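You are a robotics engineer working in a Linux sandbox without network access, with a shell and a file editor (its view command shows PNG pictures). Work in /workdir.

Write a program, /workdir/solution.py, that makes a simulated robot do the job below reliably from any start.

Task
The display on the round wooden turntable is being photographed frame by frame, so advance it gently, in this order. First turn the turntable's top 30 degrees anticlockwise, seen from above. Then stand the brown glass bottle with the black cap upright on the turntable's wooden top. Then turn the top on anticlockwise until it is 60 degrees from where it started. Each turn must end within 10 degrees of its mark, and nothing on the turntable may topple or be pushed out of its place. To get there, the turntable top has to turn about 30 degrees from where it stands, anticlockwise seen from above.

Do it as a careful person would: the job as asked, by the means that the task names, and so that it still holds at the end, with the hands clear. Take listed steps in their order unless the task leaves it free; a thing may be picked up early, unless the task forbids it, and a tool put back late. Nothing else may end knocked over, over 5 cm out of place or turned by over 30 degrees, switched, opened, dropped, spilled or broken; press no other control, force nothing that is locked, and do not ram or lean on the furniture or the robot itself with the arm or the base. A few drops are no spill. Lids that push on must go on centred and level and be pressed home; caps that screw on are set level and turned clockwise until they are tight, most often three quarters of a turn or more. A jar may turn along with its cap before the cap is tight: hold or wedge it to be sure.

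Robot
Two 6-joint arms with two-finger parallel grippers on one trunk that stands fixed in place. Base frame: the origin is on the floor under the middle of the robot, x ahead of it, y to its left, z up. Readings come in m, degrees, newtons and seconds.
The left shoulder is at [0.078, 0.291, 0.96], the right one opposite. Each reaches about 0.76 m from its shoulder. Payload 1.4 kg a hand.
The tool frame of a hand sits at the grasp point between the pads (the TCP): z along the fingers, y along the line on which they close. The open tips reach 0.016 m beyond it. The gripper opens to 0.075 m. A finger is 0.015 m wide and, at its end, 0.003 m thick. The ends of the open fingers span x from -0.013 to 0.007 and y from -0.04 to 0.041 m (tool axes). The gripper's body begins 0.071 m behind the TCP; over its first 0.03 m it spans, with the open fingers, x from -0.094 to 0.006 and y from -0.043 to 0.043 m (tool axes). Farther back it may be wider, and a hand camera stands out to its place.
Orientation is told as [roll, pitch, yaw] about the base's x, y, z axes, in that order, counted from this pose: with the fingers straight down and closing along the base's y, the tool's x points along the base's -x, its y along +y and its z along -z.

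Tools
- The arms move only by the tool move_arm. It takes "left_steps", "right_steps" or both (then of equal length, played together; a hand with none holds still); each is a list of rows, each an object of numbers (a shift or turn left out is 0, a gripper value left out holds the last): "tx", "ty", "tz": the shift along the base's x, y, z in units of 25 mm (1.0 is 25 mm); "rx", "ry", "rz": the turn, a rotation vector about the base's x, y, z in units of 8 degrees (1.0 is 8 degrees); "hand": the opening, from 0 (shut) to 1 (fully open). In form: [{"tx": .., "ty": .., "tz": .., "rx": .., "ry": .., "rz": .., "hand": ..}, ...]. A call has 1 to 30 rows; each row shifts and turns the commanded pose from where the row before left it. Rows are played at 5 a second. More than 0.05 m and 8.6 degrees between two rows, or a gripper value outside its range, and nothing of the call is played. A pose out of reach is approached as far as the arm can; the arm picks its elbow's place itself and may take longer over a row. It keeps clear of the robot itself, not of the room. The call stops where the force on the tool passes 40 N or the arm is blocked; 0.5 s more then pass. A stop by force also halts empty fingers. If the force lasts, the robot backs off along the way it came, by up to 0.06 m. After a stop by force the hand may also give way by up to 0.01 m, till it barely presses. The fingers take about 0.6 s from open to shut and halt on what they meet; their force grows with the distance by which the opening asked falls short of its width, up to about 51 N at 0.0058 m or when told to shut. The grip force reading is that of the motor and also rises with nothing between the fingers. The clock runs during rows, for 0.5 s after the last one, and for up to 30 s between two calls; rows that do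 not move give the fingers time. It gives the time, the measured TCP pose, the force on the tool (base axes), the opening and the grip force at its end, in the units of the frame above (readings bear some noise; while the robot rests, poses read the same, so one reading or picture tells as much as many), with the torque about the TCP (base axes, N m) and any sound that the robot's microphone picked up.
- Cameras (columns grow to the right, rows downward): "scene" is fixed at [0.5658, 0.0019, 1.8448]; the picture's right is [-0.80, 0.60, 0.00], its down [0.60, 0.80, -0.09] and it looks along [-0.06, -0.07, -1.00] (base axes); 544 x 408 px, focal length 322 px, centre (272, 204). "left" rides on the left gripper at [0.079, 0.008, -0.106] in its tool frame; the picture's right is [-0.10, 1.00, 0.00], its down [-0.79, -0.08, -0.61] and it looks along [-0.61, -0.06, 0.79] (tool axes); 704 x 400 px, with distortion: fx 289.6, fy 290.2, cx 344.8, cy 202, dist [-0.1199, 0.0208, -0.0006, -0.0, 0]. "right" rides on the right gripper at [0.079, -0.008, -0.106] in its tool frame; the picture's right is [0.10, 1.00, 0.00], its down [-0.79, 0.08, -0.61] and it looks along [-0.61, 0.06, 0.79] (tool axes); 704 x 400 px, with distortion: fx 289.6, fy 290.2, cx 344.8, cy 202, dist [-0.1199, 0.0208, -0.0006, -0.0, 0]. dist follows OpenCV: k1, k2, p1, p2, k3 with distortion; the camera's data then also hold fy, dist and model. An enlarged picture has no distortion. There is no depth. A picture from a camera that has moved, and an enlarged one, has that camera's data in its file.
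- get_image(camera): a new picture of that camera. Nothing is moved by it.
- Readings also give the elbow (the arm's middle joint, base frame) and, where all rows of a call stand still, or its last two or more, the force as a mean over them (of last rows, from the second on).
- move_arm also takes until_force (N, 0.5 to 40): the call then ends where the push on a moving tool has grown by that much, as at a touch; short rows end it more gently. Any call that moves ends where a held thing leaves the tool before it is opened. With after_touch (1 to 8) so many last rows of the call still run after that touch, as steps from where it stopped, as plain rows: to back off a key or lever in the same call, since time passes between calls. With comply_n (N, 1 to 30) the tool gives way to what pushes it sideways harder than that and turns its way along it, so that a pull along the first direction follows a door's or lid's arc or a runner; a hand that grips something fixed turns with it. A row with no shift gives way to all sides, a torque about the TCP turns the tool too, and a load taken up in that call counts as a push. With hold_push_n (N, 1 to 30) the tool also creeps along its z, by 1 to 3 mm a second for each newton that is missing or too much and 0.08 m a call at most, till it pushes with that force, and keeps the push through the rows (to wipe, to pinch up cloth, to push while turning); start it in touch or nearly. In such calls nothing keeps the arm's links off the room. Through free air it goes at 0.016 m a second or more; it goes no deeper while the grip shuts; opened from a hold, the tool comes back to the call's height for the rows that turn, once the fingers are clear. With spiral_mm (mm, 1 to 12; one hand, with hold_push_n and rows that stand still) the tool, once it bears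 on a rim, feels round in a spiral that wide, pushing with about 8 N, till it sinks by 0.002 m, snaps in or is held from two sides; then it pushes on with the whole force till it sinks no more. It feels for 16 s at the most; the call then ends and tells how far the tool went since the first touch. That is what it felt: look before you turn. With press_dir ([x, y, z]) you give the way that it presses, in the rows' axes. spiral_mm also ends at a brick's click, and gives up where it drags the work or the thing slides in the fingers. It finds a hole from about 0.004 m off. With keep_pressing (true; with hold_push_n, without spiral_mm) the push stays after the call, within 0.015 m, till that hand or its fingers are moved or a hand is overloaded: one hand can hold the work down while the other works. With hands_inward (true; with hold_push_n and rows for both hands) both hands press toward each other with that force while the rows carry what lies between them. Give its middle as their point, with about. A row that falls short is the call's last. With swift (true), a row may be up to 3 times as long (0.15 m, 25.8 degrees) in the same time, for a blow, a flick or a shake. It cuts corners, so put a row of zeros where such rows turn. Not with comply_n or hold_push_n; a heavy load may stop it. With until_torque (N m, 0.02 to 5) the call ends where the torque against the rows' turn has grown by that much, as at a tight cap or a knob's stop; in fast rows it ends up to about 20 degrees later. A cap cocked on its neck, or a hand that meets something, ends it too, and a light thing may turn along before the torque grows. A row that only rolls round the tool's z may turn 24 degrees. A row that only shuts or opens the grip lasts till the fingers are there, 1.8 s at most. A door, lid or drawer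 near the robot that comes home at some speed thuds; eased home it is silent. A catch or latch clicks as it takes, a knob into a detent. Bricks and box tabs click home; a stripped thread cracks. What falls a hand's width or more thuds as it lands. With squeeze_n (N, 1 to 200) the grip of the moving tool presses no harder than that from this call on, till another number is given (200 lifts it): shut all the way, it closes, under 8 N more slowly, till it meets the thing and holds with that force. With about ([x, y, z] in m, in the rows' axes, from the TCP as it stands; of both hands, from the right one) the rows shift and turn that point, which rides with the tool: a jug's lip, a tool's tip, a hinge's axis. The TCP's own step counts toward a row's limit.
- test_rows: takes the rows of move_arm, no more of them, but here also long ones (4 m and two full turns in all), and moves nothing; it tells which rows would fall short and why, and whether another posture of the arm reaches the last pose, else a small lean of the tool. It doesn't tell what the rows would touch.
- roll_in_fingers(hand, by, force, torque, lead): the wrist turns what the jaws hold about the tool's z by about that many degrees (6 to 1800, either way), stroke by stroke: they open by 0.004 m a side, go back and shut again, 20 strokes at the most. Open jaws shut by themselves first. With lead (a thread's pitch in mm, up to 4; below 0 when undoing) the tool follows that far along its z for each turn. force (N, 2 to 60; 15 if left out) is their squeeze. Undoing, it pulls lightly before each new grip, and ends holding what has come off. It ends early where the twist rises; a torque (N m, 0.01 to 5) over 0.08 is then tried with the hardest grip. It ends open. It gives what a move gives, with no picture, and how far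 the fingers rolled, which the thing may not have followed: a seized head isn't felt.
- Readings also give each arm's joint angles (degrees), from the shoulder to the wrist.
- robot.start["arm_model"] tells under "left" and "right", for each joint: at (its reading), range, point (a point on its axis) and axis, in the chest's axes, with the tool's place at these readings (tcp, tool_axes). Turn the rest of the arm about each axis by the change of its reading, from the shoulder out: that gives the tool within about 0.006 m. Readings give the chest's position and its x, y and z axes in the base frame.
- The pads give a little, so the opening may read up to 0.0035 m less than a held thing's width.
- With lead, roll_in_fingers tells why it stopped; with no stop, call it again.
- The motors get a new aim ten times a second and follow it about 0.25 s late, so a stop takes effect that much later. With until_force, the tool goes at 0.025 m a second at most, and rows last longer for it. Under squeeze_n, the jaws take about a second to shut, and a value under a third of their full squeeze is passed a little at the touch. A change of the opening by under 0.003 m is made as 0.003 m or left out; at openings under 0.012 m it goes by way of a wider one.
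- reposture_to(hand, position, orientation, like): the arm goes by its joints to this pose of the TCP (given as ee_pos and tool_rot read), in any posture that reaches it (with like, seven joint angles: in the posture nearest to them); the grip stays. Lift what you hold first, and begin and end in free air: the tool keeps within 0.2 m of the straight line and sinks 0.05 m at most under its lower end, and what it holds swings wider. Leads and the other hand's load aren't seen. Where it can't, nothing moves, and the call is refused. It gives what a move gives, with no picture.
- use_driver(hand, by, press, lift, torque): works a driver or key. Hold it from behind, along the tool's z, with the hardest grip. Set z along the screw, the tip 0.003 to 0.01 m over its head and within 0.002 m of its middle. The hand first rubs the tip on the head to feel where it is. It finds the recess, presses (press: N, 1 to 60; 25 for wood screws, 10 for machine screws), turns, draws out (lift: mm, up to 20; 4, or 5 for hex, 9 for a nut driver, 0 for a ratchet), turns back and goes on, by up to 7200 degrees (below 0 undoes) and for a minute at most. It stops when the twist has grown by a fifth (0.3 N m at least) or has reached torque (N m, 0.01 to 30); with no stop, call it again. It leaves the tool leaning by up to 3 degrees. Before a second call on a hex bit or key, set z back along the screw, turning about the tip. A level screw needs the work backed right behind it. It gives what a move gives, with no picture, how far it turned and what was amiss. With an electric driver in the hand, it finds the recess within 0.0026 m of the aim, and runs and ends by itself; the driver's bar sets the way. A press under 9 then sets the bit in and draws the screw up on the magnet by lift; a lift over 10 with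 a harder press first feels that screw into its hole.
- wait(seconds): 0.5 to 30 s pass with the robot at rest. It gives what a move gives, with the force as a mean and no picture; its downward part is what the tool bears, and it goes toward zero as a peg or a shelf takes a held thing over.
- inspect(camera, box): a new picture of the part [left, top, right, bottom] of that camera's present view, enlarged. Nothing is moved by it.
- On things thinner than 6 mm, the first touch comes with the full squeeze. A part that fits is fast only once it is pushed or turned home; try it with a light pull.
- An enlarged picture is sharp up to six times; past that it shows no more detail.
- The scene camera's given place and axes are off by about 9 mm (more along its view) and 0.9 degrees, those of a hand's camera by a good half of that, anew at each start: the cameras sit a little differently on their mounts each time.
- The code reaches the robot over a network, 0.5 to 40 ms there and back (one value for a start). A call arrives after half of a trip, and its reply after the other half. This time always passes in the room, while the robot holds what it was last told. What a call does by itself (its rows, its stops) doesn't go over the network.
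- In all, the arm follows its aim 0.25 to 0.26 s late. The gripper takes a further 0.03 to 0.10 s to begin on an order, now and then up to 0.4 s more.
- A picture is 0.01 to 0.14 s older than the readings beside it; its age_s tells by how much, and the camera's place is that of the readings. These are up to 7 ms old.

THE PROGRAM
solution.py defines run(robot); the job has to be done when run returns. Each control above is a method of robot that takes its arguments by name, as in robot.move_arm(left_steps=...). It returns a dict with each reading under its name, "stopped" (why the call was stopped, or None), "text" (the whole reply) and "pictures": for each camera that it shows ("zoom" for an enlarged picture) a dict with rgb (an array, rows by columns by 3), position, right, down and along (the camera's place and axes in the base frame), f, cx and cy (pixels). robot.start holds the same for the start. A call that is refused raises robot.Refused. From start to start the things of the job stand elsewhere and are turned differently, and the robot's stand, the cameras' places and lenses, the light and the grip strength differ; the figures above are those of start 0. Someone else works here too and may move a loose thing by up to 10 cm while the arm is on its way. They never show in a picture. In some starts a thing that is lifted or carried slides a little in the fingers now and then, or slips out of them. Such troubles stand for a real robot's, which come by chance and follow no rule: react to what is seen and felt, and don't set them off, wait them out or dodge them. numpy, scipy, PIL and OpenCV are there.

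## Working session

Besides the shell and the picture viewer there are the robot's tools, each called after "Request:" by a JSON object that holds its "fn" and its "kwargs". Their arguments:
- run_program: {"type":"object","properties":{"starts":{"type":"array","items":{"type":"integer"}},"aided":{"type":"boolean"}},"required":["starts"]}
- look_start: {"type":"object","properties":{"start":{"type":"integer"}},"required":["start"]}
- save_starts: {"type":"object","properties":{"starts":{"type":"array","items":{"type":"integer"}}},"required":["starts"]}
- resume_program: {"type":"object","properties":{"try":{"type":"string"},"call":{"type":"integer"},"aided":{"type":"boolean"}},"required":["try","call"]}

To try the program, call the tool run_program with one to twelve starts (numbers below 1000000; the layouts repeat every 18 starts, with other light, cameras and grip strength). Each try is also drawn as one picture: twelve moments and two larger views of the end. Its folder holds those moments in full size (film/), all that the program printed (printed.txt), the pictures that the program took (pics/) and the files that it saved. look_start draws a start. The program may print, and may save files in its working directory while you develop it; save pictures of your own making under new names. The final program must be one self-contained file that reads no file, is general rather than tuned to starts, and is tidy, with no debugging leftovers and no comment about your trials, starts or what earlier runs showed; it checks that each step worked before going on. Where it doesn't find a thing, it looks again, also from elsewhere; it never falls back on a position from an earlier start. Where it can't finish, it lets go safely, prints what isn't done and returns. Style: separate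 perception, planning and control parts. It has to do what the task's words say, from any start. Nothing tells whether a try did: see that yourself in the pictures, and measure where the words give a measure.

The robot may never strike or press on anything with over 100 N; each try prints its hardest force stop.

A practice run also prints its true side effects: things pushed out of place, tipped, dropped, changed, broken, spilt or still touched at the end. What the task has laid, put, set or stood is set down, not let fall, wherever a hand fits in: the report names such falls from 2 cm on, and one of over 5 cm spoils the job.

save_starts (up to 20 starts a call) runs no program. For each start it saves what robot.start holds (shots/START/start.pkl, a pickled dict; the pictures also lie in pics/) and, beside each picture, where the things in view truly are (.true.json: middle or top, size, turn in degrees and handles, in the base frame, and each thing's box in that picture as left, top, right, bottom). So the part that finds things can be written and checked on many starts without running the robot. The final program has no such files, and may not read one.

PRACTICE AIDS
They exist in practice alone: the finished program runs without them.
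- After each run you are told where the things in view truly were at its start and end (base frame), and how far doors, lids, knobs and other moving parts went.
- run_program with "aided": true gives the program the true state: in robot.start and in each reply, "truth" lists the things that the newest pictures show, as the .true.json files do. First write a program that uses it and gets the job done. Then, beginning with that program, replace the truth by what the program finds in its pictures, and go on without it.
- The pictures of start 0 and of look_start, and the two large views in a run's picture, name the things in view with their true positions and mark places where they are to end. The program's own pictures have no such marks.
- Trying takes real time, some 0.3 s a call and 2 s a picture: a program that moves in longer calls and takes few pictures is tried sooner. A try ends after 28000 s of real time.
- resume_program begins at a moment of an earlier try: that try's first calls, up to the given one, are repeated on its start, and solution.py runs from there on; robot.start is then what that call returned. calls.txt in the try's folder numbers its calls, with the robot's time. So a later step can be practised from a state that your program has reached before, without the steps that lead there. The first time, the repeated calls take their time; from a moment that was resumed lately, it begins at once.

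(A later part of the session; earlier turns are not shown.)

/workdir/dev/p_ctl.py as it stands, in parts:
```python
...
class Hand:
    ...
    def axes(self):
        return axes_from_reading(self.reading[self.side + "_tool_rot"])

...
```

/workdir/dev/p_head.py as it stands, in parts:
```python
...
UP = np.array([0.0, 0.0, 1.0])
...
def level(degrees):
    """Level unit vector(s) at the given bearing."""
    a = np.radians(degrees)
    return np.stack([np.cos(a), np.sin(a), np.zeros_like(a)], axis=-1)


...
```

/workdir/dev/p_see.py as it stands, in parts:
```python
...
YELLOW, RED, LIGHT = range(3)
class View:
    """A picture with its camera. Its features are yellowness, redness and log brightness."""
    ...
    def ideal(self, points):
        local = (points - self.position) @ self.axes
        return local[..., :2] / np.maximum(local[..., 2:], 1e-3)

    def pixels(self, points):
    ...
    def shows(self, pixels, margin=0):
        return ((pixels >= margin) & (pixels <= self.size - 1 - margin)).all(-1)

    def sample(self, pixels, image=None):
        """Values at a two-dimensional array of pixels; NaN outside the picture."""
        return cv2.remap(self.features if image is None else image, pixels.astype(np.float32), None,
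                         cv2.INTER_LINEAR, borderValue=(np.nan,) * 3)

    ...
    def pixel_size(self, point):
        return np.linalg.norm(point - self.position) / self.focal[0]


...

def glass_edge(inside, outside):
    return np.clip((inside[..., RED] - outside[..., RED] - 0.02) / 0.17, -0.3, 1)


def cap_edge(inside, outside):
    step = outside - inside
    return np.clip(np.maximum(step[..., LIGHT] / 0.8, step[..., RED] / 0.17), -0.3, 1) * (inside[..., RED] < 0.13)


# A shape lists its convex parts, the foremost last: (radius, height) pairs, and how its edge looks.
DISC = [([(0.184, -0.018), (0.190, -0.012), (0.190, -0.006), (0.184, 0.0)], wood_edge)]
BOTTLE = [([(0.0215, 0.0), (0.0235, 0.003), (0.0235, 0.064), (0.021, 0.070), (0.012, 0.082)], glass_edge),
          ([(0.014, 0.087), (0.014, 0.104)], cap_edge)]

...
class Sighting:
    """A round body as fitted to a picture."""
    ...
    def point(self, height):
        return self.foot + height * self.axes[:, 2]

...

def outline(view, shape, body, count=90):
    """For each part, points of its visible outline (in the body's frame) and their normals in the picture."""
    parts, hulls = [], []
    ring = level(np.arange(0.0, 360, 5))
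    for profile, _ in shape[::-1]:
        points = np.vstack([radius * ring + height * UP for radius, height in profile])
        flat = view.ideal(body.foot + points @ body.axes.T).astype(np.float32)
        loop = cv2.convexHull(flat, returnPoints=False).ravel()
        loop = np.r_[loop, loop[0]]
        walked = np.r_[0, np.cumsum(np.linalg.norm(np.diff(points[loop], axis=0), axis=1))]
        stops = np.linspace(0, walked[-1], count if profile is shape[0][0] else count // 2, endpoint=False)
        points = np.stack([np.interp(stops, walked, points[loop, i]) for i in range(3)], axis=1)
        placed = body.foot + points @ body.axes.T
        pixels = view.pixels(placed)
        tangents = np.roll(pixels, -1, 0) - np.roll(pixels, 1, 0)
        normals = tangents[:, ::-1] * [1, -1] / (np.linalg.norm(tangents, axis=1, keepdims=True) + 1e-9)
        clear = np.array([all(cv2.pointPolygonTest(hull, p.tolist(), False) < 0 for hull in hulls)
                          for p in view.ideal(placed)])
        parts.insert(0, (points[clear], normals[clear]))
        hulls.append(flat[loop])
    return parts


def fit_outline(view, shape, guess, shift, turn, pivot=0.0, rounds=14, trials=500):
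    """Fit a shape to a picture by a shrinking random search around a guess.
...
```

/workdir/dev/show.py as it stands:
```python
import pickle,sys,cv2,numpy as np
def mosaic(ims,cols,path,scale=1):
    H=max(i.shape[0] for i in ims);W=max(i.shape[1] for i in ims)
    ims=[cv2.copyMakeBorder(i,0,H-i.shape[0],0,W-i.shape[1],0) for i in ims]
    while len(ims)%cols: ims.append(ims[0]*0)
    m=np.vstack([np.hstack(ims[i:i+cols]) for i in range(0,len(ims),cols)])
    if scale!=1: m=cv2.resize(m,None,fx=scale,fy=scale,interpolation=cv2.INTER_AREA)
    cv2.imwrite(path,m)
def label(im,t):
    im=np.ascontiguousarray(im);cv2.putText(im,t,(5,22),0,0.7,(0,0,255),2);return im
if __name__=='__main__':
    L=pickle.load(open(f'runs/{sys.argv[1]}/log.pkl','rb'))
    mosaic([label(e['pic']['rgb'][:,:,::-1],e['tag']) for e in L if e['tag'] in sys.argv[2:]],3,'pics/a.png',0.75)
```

```bash
cd /workdir && cat dev/p_ctl.py dev/p_aid.py dev/p_job0.py dev/lib.py
```

```text
# ======================================================================================
# Control
# ======================================================================================

ROW_SHIFT, ROW_TURN, ROWS_PER_CALL, ROWS_PER_SECOND = 0.025, 8.0, 30, 5
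PARK_REACH, PARK_Z, PARK_TILT, PARK_BEARING = 0.22, 1.03, 15.0, 60.0
TRAVEL_Z = 0.96
FAST, SLOW, CREEP = 0.16, 0.06, 0.025    # m/s


class Hand:
    """One arm: keeps the pose it was told (its aim) beside the pose it reads."""

    def __init__(self, robot, side):
        self.robot, self.side = robot, side
        self.model = ArmModel(robot.start, side)
        self.reading = robot.start
        self.aim, self.aim_axes = self.place, self.axes

    @property
    def place(self):
        return np.array(self.reading[self.side + "_ee_pos"])

    @property
    def axes(self):
        return axes_from_reading(self.reading[self.side + "_tool_rot"])

    @property
    def width(self):
        return self.reading[self.side + "_gripper_width"]

    def rows(self, poses, step, turn_step):
        rows, place, axes = [], self.aim, self.aim_axes
        for next_place, next_axes in poses:
            shift = next_place - place
            turn = Rotation.from_matrix(next_axes @ axes.T).as_rotvec(degrees=True)
            count = int(np.ceil(max(np.linalg.norm(shift) / step, np.linalg.norm(turn) / turn_step, 1e-6)))
            values = np.r_[shift / ROW_SHIFT, turn / ROW_TURN] / count
            rows += [dict(zip(("tx", "ty", "tz", "rx", "ry", "rz"), values.tolist())) for _ in range(count)]
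            place, axes = next_place, next_axes
        return rows

    def play(self, rows, **options):
        for first in range(0, len(rows), ROWS_PER_CALL):
            steps = {self.side + "_steps": rows[first:first + ROWS_PER_CALL]}
            self.reading = self.robot.move_arm(**steps, **options)
            if self.reading["stopped"]:
                self.aim, self.aim_axes = self.place, self.axes
                raise Trouble(f"the {self.side} arm was stopped: {self.reading['stopped']}")

    def follow(self, poses, speed, opening=None):
        rows = self.rows(poses, speed / ROWS_PER_SECOND, 7.0)
        if opening is not None:
            rows[0]["hand"] = opening
        self.aim, self.aim_axes = poses[-1]
        self.play(rows)

    def shift(self, by, speed):
        self.follow([(self.aim + by, self.aim_axes)], speed)

    def settle(self, target, tolerance=0.0025, weights=(1.0, 1.0, 1.0)):
        """Move the aim until the soft arm rests at the target."""
        for _ in range(4):
            miss = (target - self.place) * weights
            if np.linalg.norm(miss) < tolerance:
                return
            self.shift(miss, CREEP)

    def grip(self, opening, **options):
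        self.play([{"hand": opening}, {}], **options)

    def swing(self, goal, heading, tilt):
        """Poses that carry the hand round its shoulder to a goal."""
        start, end = self.aim - self.model.base, goal - self.model.base
        start_heading = bearing(self.aim_axes[:, 1]) - 90.0
        start_tilt = np.degrees(np.arcsin(self.aim_axes[:, 2] @ level(start_heading)))
        first = np.array([bearing(start), flat_norm(start), start[2], wrap(start_heading - bearing(start)), start_tilt])
        last = np.array([bearing(end), flat_norm(end), end[2], wrap(heading - bearing(end)), tilt])
        count = int(np.ceil(max((np.abs(last - first) / [6.5, 0.03, 0.03, 6.5, 6.5]).max(), 1)))
        return [(self.model.base + reach * level(azimuth) + z * UP, tool_axes(azimuth + slew, lean))
                for azimuth, reach, z, slew, lean in np.linspace(first, last, count + 1)[1:]]

    def rise(self):
        if self.aim[2] < TRAVEL_Z - 0.005:
            inward = level(bearing(self.model.base - self.aim))
            draw_in = max(0.0, flat_norm(self.aim - self.model.base) - 0.52)
            self.follow([(self.aim + draw_in * inward + (TRAVEL_Z - self.aim[2]) * UP, self.aim_axes)], FAST)

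    def tuck(self, azimuth):
        self.follow(self.swing(self.model.base + PARK_REACH * level(azimuth) + PARK_Z * UP, azimuth, PARK_TILT), FAST)

    def park(self, outward=PARK_BEARING):
        """Draw the hand in and swing it aside, out of the scene camera's view of the work."""
        azimuth = outward * np.sign(self.model.base[1])
        self.rise()
        if flat_norm(self.aim - self.model.base) > PARK_REACH + 0.01:
            self.tuck(bearing(self.aim - self.model.base))
        if abs(bearing(self.aim - self.model.base) - azimuth) > 1.0:
            self.tuck(azimuth)

    def travel(self, goal, heading, tilt, opening=None):
        """Go over all that stands on the table, and come down to the goal."""
        out = goal - self.model.base
        self.rise()
        if abs(wrap(bearing(out) - bearing(self.aim - self.model.base))) > 45.0:
            self.tuck(bearing(self.aim - self.model.base))
            self.tuck(bearing(out))
        over = self.model.base + min(flat_norm(out), 0.52) * level(bearing(out)) + max(TRAVEL_Z, goal[2]) * UP
        self.follow(self.swing(over, heading, tilt) + [(goal, tool_axes(heading, tilt))], FAST, opening)

    def leaning(self, place, axes, force):
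        """The aim that makes the hand, resting at this pose, push straight down with this force."""
        shift, turn = self.model.give(self.reading[self.side + "_joint angles"], -force * UP)
        return place + shift, turn @ axes

    def bear_down(self, target, axes, force):
        """Sink onto what is expected to bear the hand at the target. Tells whether something did."""
        self.shift((target[2] - 0.005 - self.aim[2]) * UP, CREEP)
        while self.place[2] > target[2] - 0.022:
            height = self.place[2]
            self.follow([self.leaning(np.r_[target[:2], height], axes, force)], CREEP)
            if height - self.place[2] < 0.002:
                return True
        return False

    def relax(self, axes):
        self.follow([(self.place, axes)], CREEP)


DYE=np.array([(0.614,-0.06,0),(0.675,-0.15,0),(0.767,-0.163,0),(0.659,0.034,0),(0.8206,-0.074,0),(0.771,0.027,0)])-np.array([0.712,-0.069,0])
def truth(rep,name):
    for x in rep.get('truth') or []:
        if x['name']==name: return x
def true_world(tt,bottle):
    c=np.array(tt['centre']);c[2]=TOP_Z
    now=bearing(np.array(tt['handles'][0])-c)-155
    g=square_grid(0.3,0.004)
    m=np.zeros(g.shape[:2],bool)
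    for d in spin(DYE,now): m|=flat_norm(g-d)<0.016
    g2=spin(square_grid(0.7,0.01),-(now-(tt['now']-155)))
    cl=((g2[...,1]>0.229)|(g2[...,1]<-0.214))&(g2[...,0]>-0.385)
    return World(c,GapMap(m,0.004),GapMap(cl,0.01),None if bottle is None else np.array(bottle['centre'])-[0,0,0.05]-c)
import pickle
np.set_printoptions(precision=4,suppress=True,linewidth=170)
def run(robot):
    LOG=[];state={}
    hands={k:Hand(robot,k) for k in ('left','right')};arms={k:h.model for k,h in hands.items()}
    def note(r):
        for n in ('turntable top','lemon fragrance bottle'):
            if truth(r,n): state[n]=truth(r,n)
    def snap(tag,h=None,box=None):
        if h: r=robot.get_image(camera=h.side)
        elif box is not None: r=robot.inspect(camera='scene',box=box)
        else: r=robot.get_image(camera='scene')
        note(r);b=truth(r,'lemon fragrance bottle')
        LOG.append(dict(tag=tag,pic=list(r['pictures'].values())[0],truth=r['truth'],state=dict(state),side=h and h.side,place=h and h.place,axes=h and h.axes,width=h and h.width))
        print(tag,h and (h.reading['t'],h.place,h.place-h.aim,h.width),state['turntable top']['now'],b and (b['centre'],b['tilt']))
        return r
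    def zoom(tag,p,half):
        pic=robot.start['pictures']['scene'];d=p-pic['position'];z=d@pic['along']
        u=pic['cx']+pic['f']*(d@pic['right'])/z;v=pic['cy']+pic['f']*(d@pic['down'])/z;hh=min(half*pic['f']/z,204)
        u=np.clip(u,hh*4/3,544-hh*4/3);v=np.clip(v,hh,408-hh)
        snap(tag,box=[int(u-hh*4/3),int(v-hh),int(u+hh*4/3),int(v+hh)])
    def world():
        return true_world(state['turntable top'],state['lemon fragrance bottle'])
    def turn(tag,sweep):
        w=world();S=plan_strokes(w,arms,sweep)[0];h=hands[S.side];print(S.side,S.start,round(S.sweep),round(S.heading),S.tilt)
        R=tool_axes(S.heading,S.tilt)
        h.travel(viewing_place(press_place(w.centre,S.start+sweep),S.heading),S.heading,S.tilt,0.0);snap(tag+'_v0',h)
        h.follow([(viewing_place(press_place(w.centre,S.start),S.heading),R)],FAST);snap(tag+'_v1',h)
        p=press_place(w.centre,S.start)
        h.follow([(p+0.03*UP,R)],SLOW);h.settle(p,weights=(1,1,0));snap(tag+'_v2',h)
        ok=h.bear_down(p,R,7.0);print('touch',ok,h.place-p,h.place-h.aim)
        a0=bearing(h.place-w.centre);aim=h.aim-w.centre
        u=np.linspace(0,1,21)[1:];u=u*u*(3-2*u)
        h.follow([(w.centre+aim-press_place(0,a0)+press_place(0,a0+sweep*x),h.aim_axes) for x in u],FAST)
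        for i in range(2):
            miss=sweep-wrap(bearing(h.place-w.centre)-a0);print('miss',miss,'r',flat_norm(h.place-w.centre),h.place-h.aim)
            if abs(miss)<1: break
            h.shift(level(a0+sweep+90)*np.radians(miss)*PRESS_RADIUS,CREEP)
        snap(tag+'_end',h)
        h.relax(R);print('relaxed',h.place-h.aim);h.follow([h.leaning(h.place,R,-4.)],CREEP)
        h.follow([(viewing_place(press_place(w.centre,S.start+sweep),S.heading),R)],SLOW)
        h.park()
        zoom(tag+'_disc',w.centre,0.235)
    try:
        note(robot.start)
        for h in hands.values(): h.park()
        snap('scene');w=world()
        zoom('disc0',w.centre,0.235);zoom('bottle0',w.centre+w.bottle,0.1)
        turn('t1',30.)
        snap('scene1')
        for attempt in range(3):
            w=world();T=plan_transfers(w,arms)[0];h=hands[T.side];print(T.side,T.tilt,round(T.grasp_heading),round(T.place_heading),round(bearing(T.spot)))
            foot=w.centre+w.bottle;g=grasp_place(foot,T.grasp_heading);R=tool_axes(T.grasp_heading,T.tilt)
            h.travel(g-APPROACH*R[:,2],T.grasp_heading,T.tilt,1.0);snap('g_far',h)
            if np.linalg.norm(world().bottle-w.bottle)>0.01: h.park();continue
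            h.follow([(g-0.06*R[:,2],R)],SLOW);h.settle(g-0.06*R[:,2]);snap('g_near',h)
            if np.linalg.norm(world().bottle-w.bottle)>0.01: h.park();continue
            break
        h.shift(g-h.place,SLOW);h.settle(g);snap('g_at',h)
        h.grip(0.0);snap('g_shut',h);print(h.reading[h.side+'_grasp_force'])
        z=h.place[2]+TOP_Z-TABLE_Z
        h.follow([(h.place*[1,1,0]+(z+CARRY_GAP+0.012)*UP,R)],SLOW);snap('g_up',h)
        R=tool_axes(T.place_heading,T.tilt);p=grasp_place(w.centre+T.spot,T.place_heading);p[2]=h.aim[2]
        h.follow([(p+0.06*level(bearing(T.spot)),R)],SLOW);snap('p_gate',h)
        h.follow([(p,R)],SLOW);h.settle(p,weights=(1,1,0));snap('p_over',h)
        ok=h.bear_down(np.r_[p[:2],z],R,3.0);print('touch',ok,h.place[2]-z,h.place-h.aim);snap('p_down',h)
        h.relax(R)
        h.play([{'hand':x} for x in (0.62,0.7,0.8,0.9,1.0)]);snap('p_open',h)
        h.shift(-0.07*R[:,2]+0.02*UP,SLOW);snap('p_back',h)
        h.park();zoom('disc2',w.centre,0.235)
        turn('t2',60-(state['turntable top']['now']-155))
    except Trouble as e: print('TROUBLE',e)
    finally: pickle.dump(LOG,open('log.pkl','wb'))
import sys,pickle,json,glob,time,os
sys.path.insert(0,'/workdir/dev')
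from show import mosaic,label
exec(''.join(open(f'/workdir/dev/p_{n}.py').read() for n in ['head','see','see2','gap','plan'] if os.path.exists(f'/workdir/dev/p_{n}.py')))
np.set_printoptions(precision=1,suppress=True,linewidth=170)
def draw(view,shape,body,im=None,col=(255,0,255)):
    im=np.ascontiguousarray(view.rgb[:,:,::-1].astype(np.uint8)) if im is None else im
    for pts,n in outline(view,shape,body):
        for u in view.pixels(body.foot+pts@body.axes.T): cv2.circle(im,tuple((u*8).astype(int)),9,col,-1,cv2.LINE_AA,3)
    return im
```

```bash
cd /workdir && cat dev/t5.py dev/show.py; cat shots/0/pics/000_scene.true.json | head -c 5000; ls runs/006_start1; ls start0 start0/pics
```

```text
from lib import *
ims=[]
for run in ['006_start1','006_start2','006_start5']:
    for e in pickle.load(open(f'runs/{run}/log.pkl','rb')):
        v=View(e['pic']);c=np.array(e['state']['turntable top']['centre']);c[2]=TOP_Z
        t0=time.time()
        if e['tag'][2:] in('_v0','_v1','_v2'):
            b=fit_outline(v,DISC,Sighting(c+[0.01,-0.01,0]),(0.025,0.025,0.025),(4,4,0),rounds=18)
            fix=Rotation.align_vectors([UP],[b.axes[:,2]])[0]
            cc=e['place']+fix.apply(b.foot-e['place'])
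            print(run,e['tag'],e['side'][0],round(b.score,2),'raw',(b.foot-c)*1000,'fixed',(cc-c)*1000,'range',round(1000*(flat_norm(cc-e['place'])-flat_norm(c-e['place'])),1),'rot',fix.as_rotvec(degrees=True)[:2],round(time.time()-t0,1))
            if e['tag'][-1]=='1':ims.append(draw(v,DISC,b))
        if e['tag'] in('g_far','g_near','g_at','g_up','p_over'):
            m=np.array(e['state']['lemon fragrance bottle']['centre'])
            b=fit_outline(v,BOTTLE,Sighting(m-0.05*UP+[0.01,-0.01,0]),(0.018,0.018,0.012),(4,4,0),0.05)
            print(run,e['tag'],round(b.score,2),(b.point(0.05)-m)*1000,np.degrees(b.axes[:2,2]),round(time.time()-t0,1))
            if e['tag'] in('g_far','g_at'):ims.append(draw(v,BOTTLE,b))
mosaic(ims,3,'pics/a.png',0.75)
import pickle,sys,cv2,numpy as np
def mosaic(ims,cols,path,scale=1):
    H=max(i.shape[0] for i in ims);W=max(i.shape[1] for i in ims)
    ims=[cv2.copyMakeBorder(i,0,H-i.shape[0],0,W-i.shape[1],0) for i in ims]
    while len(ims)%cols: ims.append(ims[0]*0)
    m=np.vstack([np.hstack(ims[i:i+cols]) for i in range(0,len(ims),cols)])
    if scale!=1: m=cv2.resize(m,None,fx=scale,fy=scale,interpolation=cv2.INTER_AREA)
    cv2.imwrite(path,m)
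def label(im,t):
    im=np.ascontiguousarray(im);cv2.putText(im,t,(5,22),0,0.7,(0,0,255),2);return im
if __name__=='__main__':
    L=pickle.load(open(f'runs/{sys.argv[1]}/log.pkl','rb'))
    mosaic([label(e['pic']['rgb'][:,:,::-1],e['tag']) for e in L if e['tag'] in sys.argv[2:]],3,'pics/a.png',0.75)
{"time_s": 0.0, "things": [{"name": "turntable top", "centre": [0.712, -0.069, 0.767], "handles": [[0.54, 0.011, 0.767]], "moves": "turns", "axis": [0.0, 0.0, 1.0], "pivot": [0.712, -0.069, 0.76], "now": 155.0, "shut_open": [0.0, 360.0], "box": [166, 181, 284, 299]}, {"name": "lemon fragrance bottle", "centre": [0.469, 0.062, 0.79], "size": [0.047, 0.047, 0.1], "yaw": 158.0, "tilt": 0, "foot_top_z": [0.74, 0.84], "box": [299, 220, 315, 235]}, {"name": "fragrance bottle cap", "centre": [0.469, 0.062, 0.836], "size": [0.028, 0.028, 0.018], "yaw": 158.0, "tilt": 0, "foot_top_z": [0.827, 0.844], "box": [305, 223, 314, 232]}, {"name": "number four scale power button", "centre": [0.389, -0.438, 0.761], "handles": [[0.389, -0.438, 0.762]], "moves": "slides", "axis": [0.0, 0.0, -1.0], "now": -0.0, "shut_open": [0.0, 0.001]}, {"name": "probe cover", "centre": [0.459, 0.349, 0.942], "size": [0.007, 0.006, 0.026], "yaw": 170.0, "tilt": 35, "foot_top_z": [0.929, 0.955]}, {"name": "number four scale tare button", "centre": [0.389, -0.373, 0.761], "handles": [[0.389, -0.373, 0.762]], "moves": "slides", "axis": [0.0, 0.0, -1.0], "now": -0.0, "shut_open": [0.0, 0.001]}, {"name": "glass measuring jug", "centre": [0.468, 0.263, 0.811], "size": [0.139, 0.101, 0.122], "yaw": -14.0, "tilt": 0, "foot_top_z": [0.75, 0.872], "box": [324, 264, 369, 302]}, {"name": "number two thermometer", "centre": [0.478, 0.287, 0.852], "size": [0.024, 0.012, 0.237], "yaw": 170.0, "tilt": 35, "foot_top_z": [0.748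, 0.955], "box": [331, 273, 376, 307]}, {"name": "number four thermometer", "centre": [0.495, -0.614, 0.851], "size": [0.024, 0.012, 0.237], "yaw": -38.0, "tilt": 36, "foot_top_z": [0.748, 0.955], "box": [151, 49, 196, 73]}, {"name": "number four scale", "centre": [0.457, -0.405, 0.75], "size": [0.145, 0.18, 0.02], "yaw": -90.0, "tilt": 0, "foot_top_z": [0.74, 0.76], "box": [198, 88, 260, 147]}, {"name": "glass measuring jug", "centre": [0.46, -0.611, 0.811], "size": [0.139, 0.101, 0.122], "yaw": 54.0, "tilt": 0, "foot_top_z": [0.75, 0.872], "box": [169, 41, 207, 91]}, {"name": "laminated work mat", "centre": [0.475, -0.493, 0.74], "size": [0.42, 0.297, 0.0], "yaw": -91.0, "tilt": 0, "foot_top_z": [0.74, 0.74], "box": [144, 34, 279, 174]}, {"name": "checked cloth", "centre": [0.219, -0.565, 0.682], "corners": [[0.204, -0.705, 0.779], [0.302, -0.698, 0.587], [0.294, -0.422, 0.589], [0.192, -0.426, 0.76]], "top_z": 0.791, "own_corners": [[0.302, -0.698, 0.587], [0.294, -0.422, 0.589], [0.199, -0.444, 0.552], [0.214, -0.696, 0.557]], "lies_open": 0.24, "box": [223, 8, 287, 105]}, {"name": "number two cork trivet", "centre": [0.496, 0.271, 0.745], "size": [0.19, 0.19, 0.01], "yaw": -80.0, "tilt": 0, "foot_top_z": [0.74, 0.75], "box": [309, 254, 366, 312]}, {"name": "number four cork trivet", "centre": [0.478, -0.585, 0.745], "size": [0.19, 0.19, 0.01], "yaw": 20.0, "tilt": 0, "foot_top_z": [0.74, 0.75], "box": [168, 57, 222, 109]}, {"name": "number two scale power button", "centre": [0.378, 0.419, 0.761], "handles": [[0.378, 0.419, 0.762]], "moves": "slides", "axis": [0.0, 0.0, -1.0], "now": -0.0, "shut_open": [0.0, 0.001], "box": [390, 295, 398, 302]}]}calls.txt
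film
film.png
log.pkl
pics
printed.txt
solution.py
start0:
pics

start0/pics:
000_left.json
000_left.png
000_right.json
000_right.png
000_scene.json
000_scene.png
```

View /workdir/start0/pics/000_scene.png

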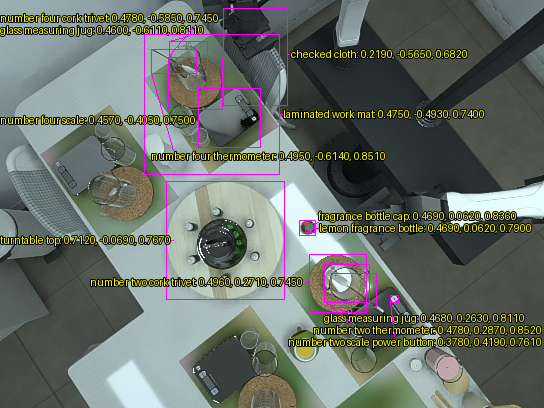

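```bash
cd /workdir && cat > dev/t6.py <<'E'
from lib import *
ims=[]
for run in ['006_start1','006_start2','006_start5']:
    for e in pickle.load(open(f'runs/{run}/log.pkl','rb')):
        if e['tag'] in('scene','disc0','bottle0'): ims.append(label(e['pic']['rgb'][:,:,::-1],e['tag']))
mosaic(ims,3,'pics/a.png',1)
E
python3 dev/t6.py
```

```text
(no output)
```

View /workdir/pics/a.png

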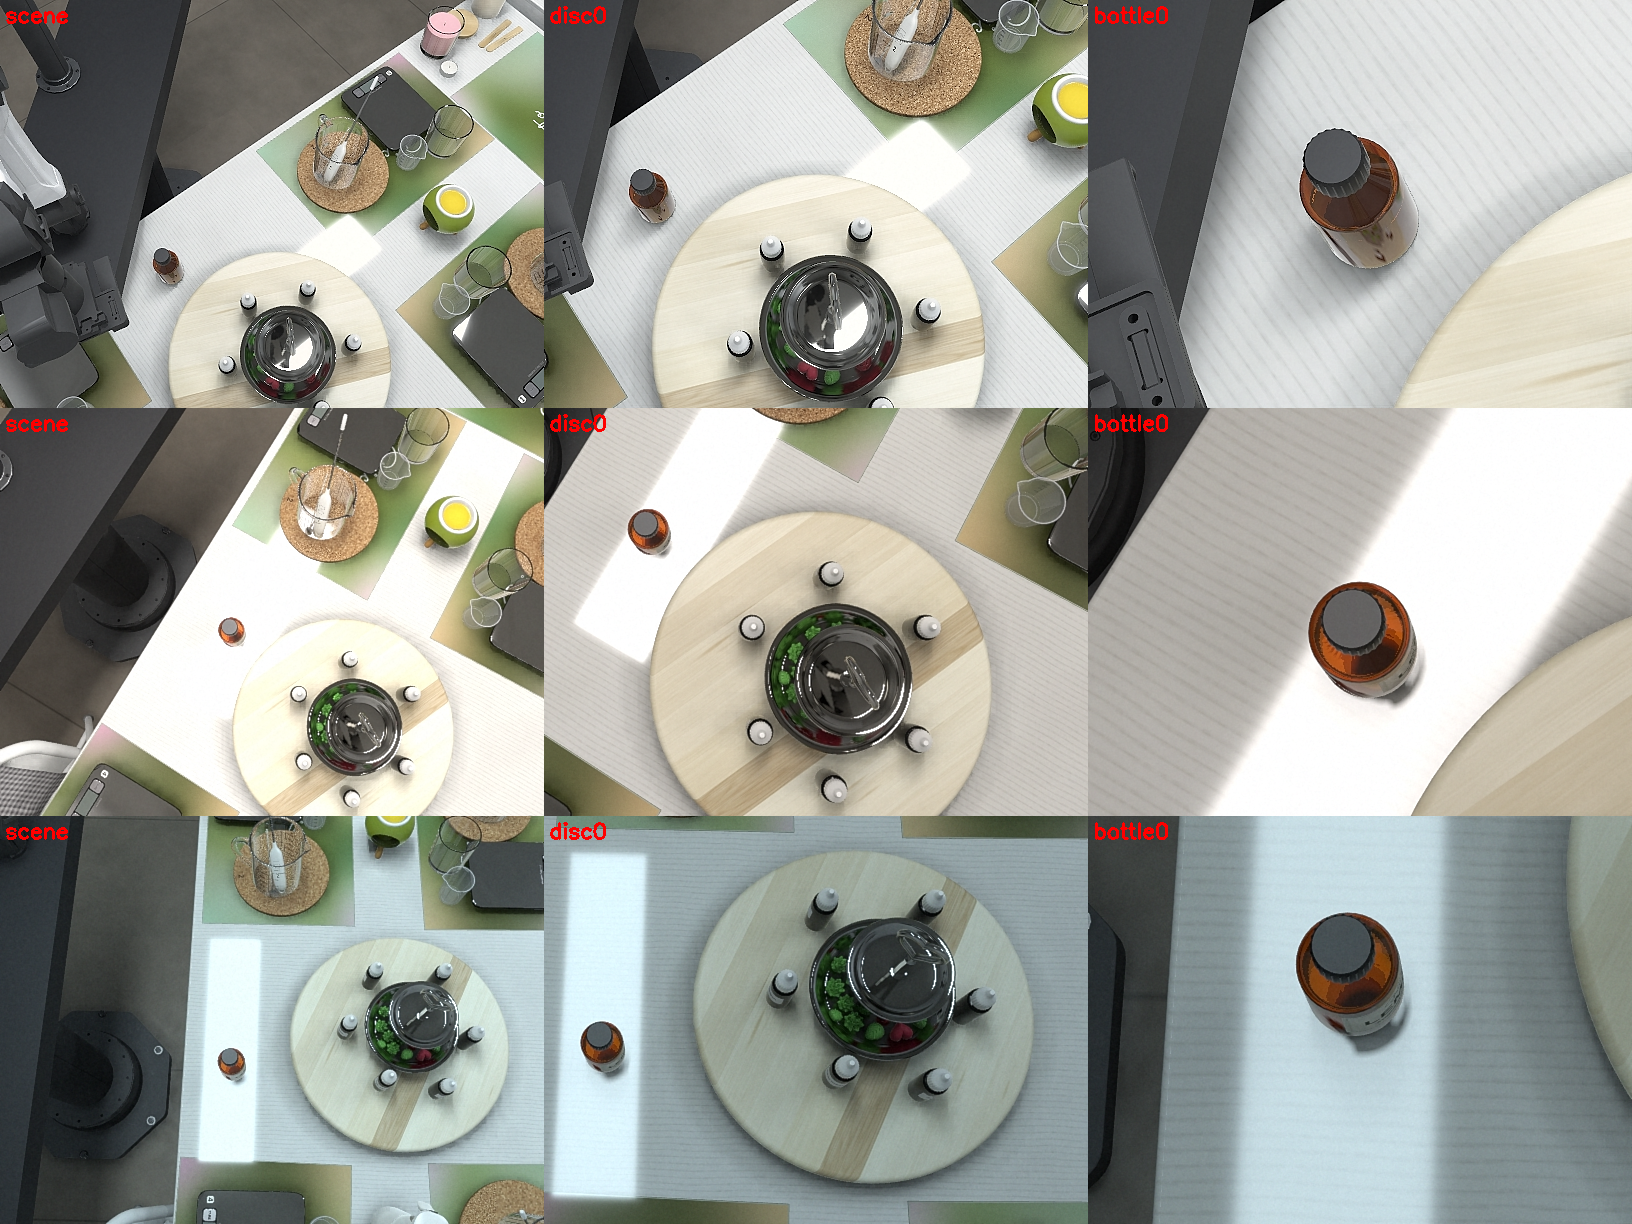

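```bash
cd /workdir && cat > dev/t6.py <<'E'
from lib import *
ims=[]
for run in ['006_start1','006_start2','006_start5']:
    for e in pickle.load(open(f'runs/{run}/log.pkl','rb')):
        if e['tag'] in('g_far','g_near','g_at'):
            v=View(e['pic']);m=np.array(e['state']['lemon fragrance bottle']['centre'])
            b=fit_outline(v,BOTTLE,Sighting(m-0.05*UP+[0.01,-0.01,0]),(0.018,0.018,0.012),(4,4,0),0.05)
            u=v.pixels(b.point(0.05));h=int(0.075/v.pixel_size(b.point(0.05)))
            im=cv2.getRectSubPix(e['pic']['rgb'][:,:,::-1].copy(),(2*h,2*h),tuple(map(float,u)))
            k=480/(2*h);im=cv2.resize(im,(480,480),interpolation=cv2.INTER_CUBIC)
            for pts,n in outline(v,BOTTLE,b):
                for p in v.pixels(b.foot+pts@b.axes.T): cv2.circle(im,tuple((((p-u)*k+239.5)*8).astype(int)),9,(255,0,255),-1,cv2.LINE_AA,3)
            ims.append(label(im,e['tag']))
mosaic(ims,3,'pics/a.png',1)
E
python3 dev/t6.py
```

```text
(no output)
```

View /workdir/pics/a.png

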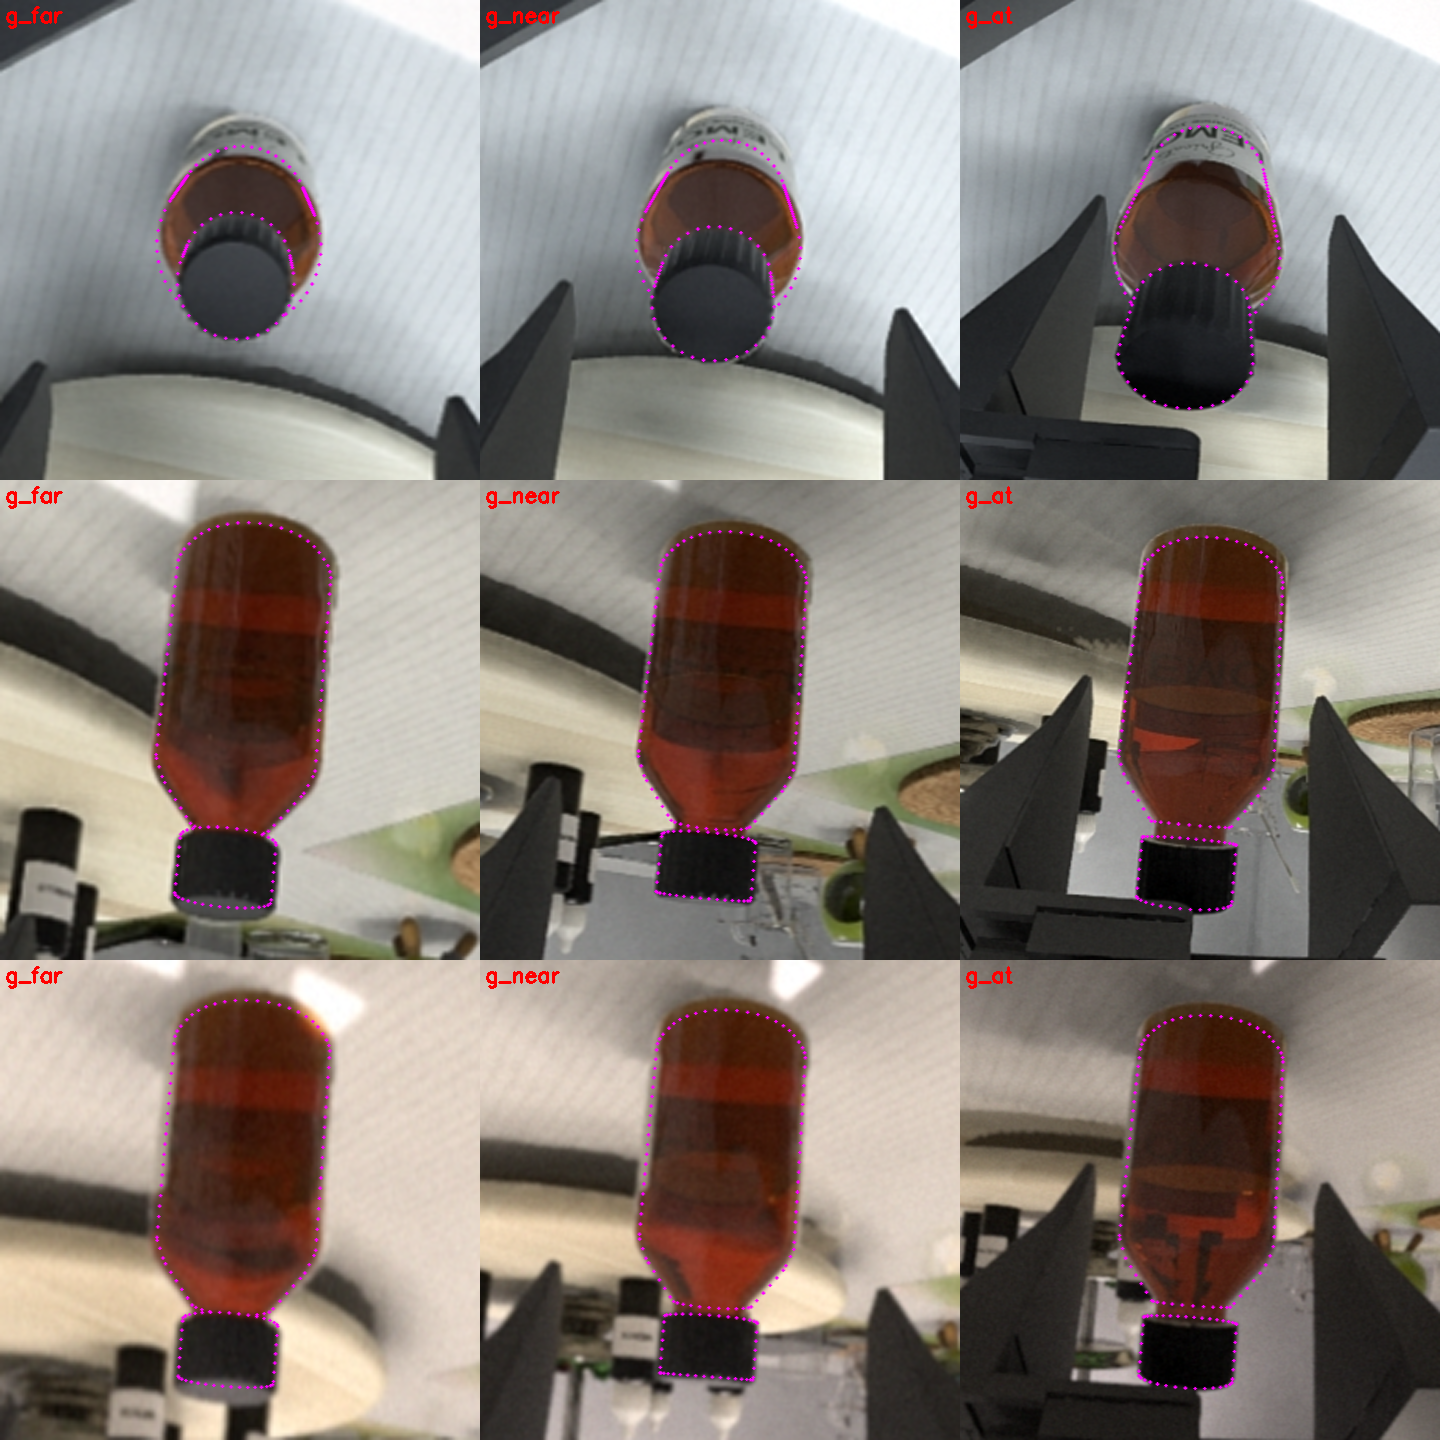

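```bash
cd /workdir && python3 - <<'E'
s=open('dev/p_see.py').read()
a=s.index('def glass_edge');b=s.index('def cap_edge')
s=s[:a]+'''def glass_edge(inside, outside):
    tint_in, tint_out = (np.minimum(side[..., YELLOW] + side[..., RED], 0.55) for side in (inside, outside))
    return np.clip((tint_in - tint_out - 0.03) / 0.3, -0.3, 1) * (inside[..., RED] > 0.04)


'''+s[b:]
a=s.index('def outline');
s=s[:a]+'''def outline(view, shape, body):
    """For each part, points of its visible outline (in the body's frame) and their normals in the picture."""
    parts, hulls = [], []
    ring = level(np.arange(0.0, 360, 4))
    for profile, count, edge in shape[::-1]:
        points = np.vstack([radius * ring + height * UP for radius, height in profile])
        flat = view.ideal(body.foot + points @ body.axes.T).astype(np.float32)
        loop = cv2.convexHull(flat, returnPoints=False).ravel()
        loop = np.r_[loop, loop[0]]
        pixels = view.pixels(body.foot + points[loop] @ body.axes.T)
        shown = view.shows(pixels, -20)
        walked = np.r_[0, np.cumsum(np.linalg.norm(np.diff(pixels, axis=0), axis=1) * (shown[1:] & shown[:-1]) + 1e-6)]
        stops = np.linspace(0, walked[-1], count + 2)[1:-1]
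        points = np.stack([np.interp(stops, walked, points[loop, i]) for i in range(3)], axis=1)
        tangents = np.diff(pixels, axis=0)[np.searchsorted(walked, stops) - 1]
        normals = tangents[:, ::-1] * [1, -1] / (np.linalg.norm(tangents, axis=1, keepdims=True) + 1e-9)
        clear = np.array([all(cv2.pointPolygonTest(hull, p.tolist(), False) < 0 for hull in hulls)
                          for p in view.ideal(body.foot + points @ body.axes.T)])
        if clear.any():
            parts.append((points[clear], normals[clear], edge))
        hulls.append(flat[loop])
    return parts


def fit_outline(view, shape, guess, shift, turn=(0.0, 0.0, 0.0), pivot=None, searches=1):
    """Fit a shape to a picture by shrinking random searches around a guess.

    shift (m) and turn (degrees, about the pivot) tell how far the guess may be off in the base axes.
    """
    spread = np.r_[shift, np.radians(turn)]
    pivot = guess.foot if pivot is None else pivot
    random = np.random.default_rng(0)
    girth = shape[0][0][1][0] / view.pixel_size(guess.foot)
    widest = np.clip(max(shift) / view.pixel_size(guess.foot), 2.0, np.clip(0.45 * girth, 2.0, 20.0))

    def bodies(offsets):
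        turns = Rotation.from_rotvec(offsets[:, 3:] * spread[3:]).as_matrix()
        return pivot + offsets[:, :3] * spread[:3] + turns @ (guess.foot - pivot), turns @ guess.axes

    def scores(offsets, around, reach):
        feet, axes = bodies(offsets)
        edges = []
        for points, normals, edge in outline(view, shape, around):
            pixels = view.pixels(feet[:, None] + points @ axes.transpose(0, 2, 1))
            edges.append(edge(view.sample(pixels - reach * normals), view.sample(pixels + reach * normals)))
        return np.nan_to_num(np.hstack(edges)).mean(1)

    def search():
        mean, scatter, body = np.zeros(6), np.eye(6), guess
        for number, reach in enumerate(np.geomspace(widest, 1.5, 18)):
            offsets = random.multivariate_normal(mean, scatter, 500 if number else 2500)
            merit = scores(offsets, body, reach) - 0.004 * (offsets ** 2).sum(1)
            elite = offsets[np.argsort(merit)[-50:]]
            scatter = 0.75 * np.cov(elite.T) + 0.25 * scatter + 1e-9 * np.eye(6)
            mean = elite.mean(0)
            body = Sighting(*(part[0] for part in bodies(mean[None])))
        return replace(body, score=float(scores(mean[None], body, 2.5)[0]))

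    return max((search() for _ in range(searches)), key=lambda body: body.score)
'''
s=s.replace('''# A shape lists its convex parts, the foremost last: (radius, height) pairs, and how its edge looks.
DISC = [([(0.184, -0.018), (0.190, -0.012), (0.190, -0.006), (0.184, 0.0)], wood_edge)]
BOTTLE = [([(0.0215, 0.0), (0.0235, 0.003), (0.0235, 0.064), (0.021, 0.070), (0.012, 0.082)], glass_edge),
          ([(0.014, 0.087), (0.014, 0.104)], cap_edge)]''','''# A shape lists its convex parts, the foremost last: (radius, height) pairs, edge samples, the edge's look.
DISC = [([(0.184, -0.018), (0.190, -0.012), (0.190, -0.006), (0.184, 0.0)], 120, wood_edge)]
BOTTLE = [([(0.0215, 0.0), (0.0235, 0.003), (0.0235, 0.064), (0.021, 0.070), (0.012, 0.082)], 90, glass_edge),
          ([(0.014, 0.087), (0.014, 0.104)], 45, cap_edge)]''')
open('dev/p_see.py','w').write(s)
s=open('dev/lib.py').read()
s=s.replace('for pts,n in outline','for pts,n,_ in outline').replace("['head','see','see2','gap','plan']","['head','see','gap','see2','plan']")
open('dev/lib.py','w').write(s)
s=open('dev/t6.py').read()
s=s.replace('for pts,n in outline','for pts,n,_ in outline').replace("(4,4,0),0.05)","(4,4,0),m)\n            print(run,e['tag'],round(b.score,2),(b.point(0.05)-m)*1000,np.degrees(b.axes[:2,2]))")
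open('dev/t6.py','w').write(s)
E
python3 dev/t6.py
```

```text
006_start1 g_far 0.79 [ 11.7 -20.5  -6.4] [-9.5  5.6]
006_start1 g_near 0.65 [  9.  -18.9  -4.1] [-11.7   7.2]
006_start1 g_at 0.56 [  4.9 -14.7  -6.5] [-8.7  3.8]
006_start2 g_far 0.81 [10.7  9.7 -5.9] [2.5 0.6]
006_start2 g_near 0.86 [ 7.7  5.3 -1.1] [ 1.3 -1.3]
006_start2 g_at 0.55 [9.  4.  0.4] [1.7 0.1]
006_start5 g_far 0.82 [ 17.6  13.8 -11.6] [6.  3.1]
006_start5 g_near 0.71 [11.5  6.6 -4.2] [1.8 0.4]
006_start5 g_at 0.54 [10.9  2.2 -2.6] [ 0.2 -0.3]
```

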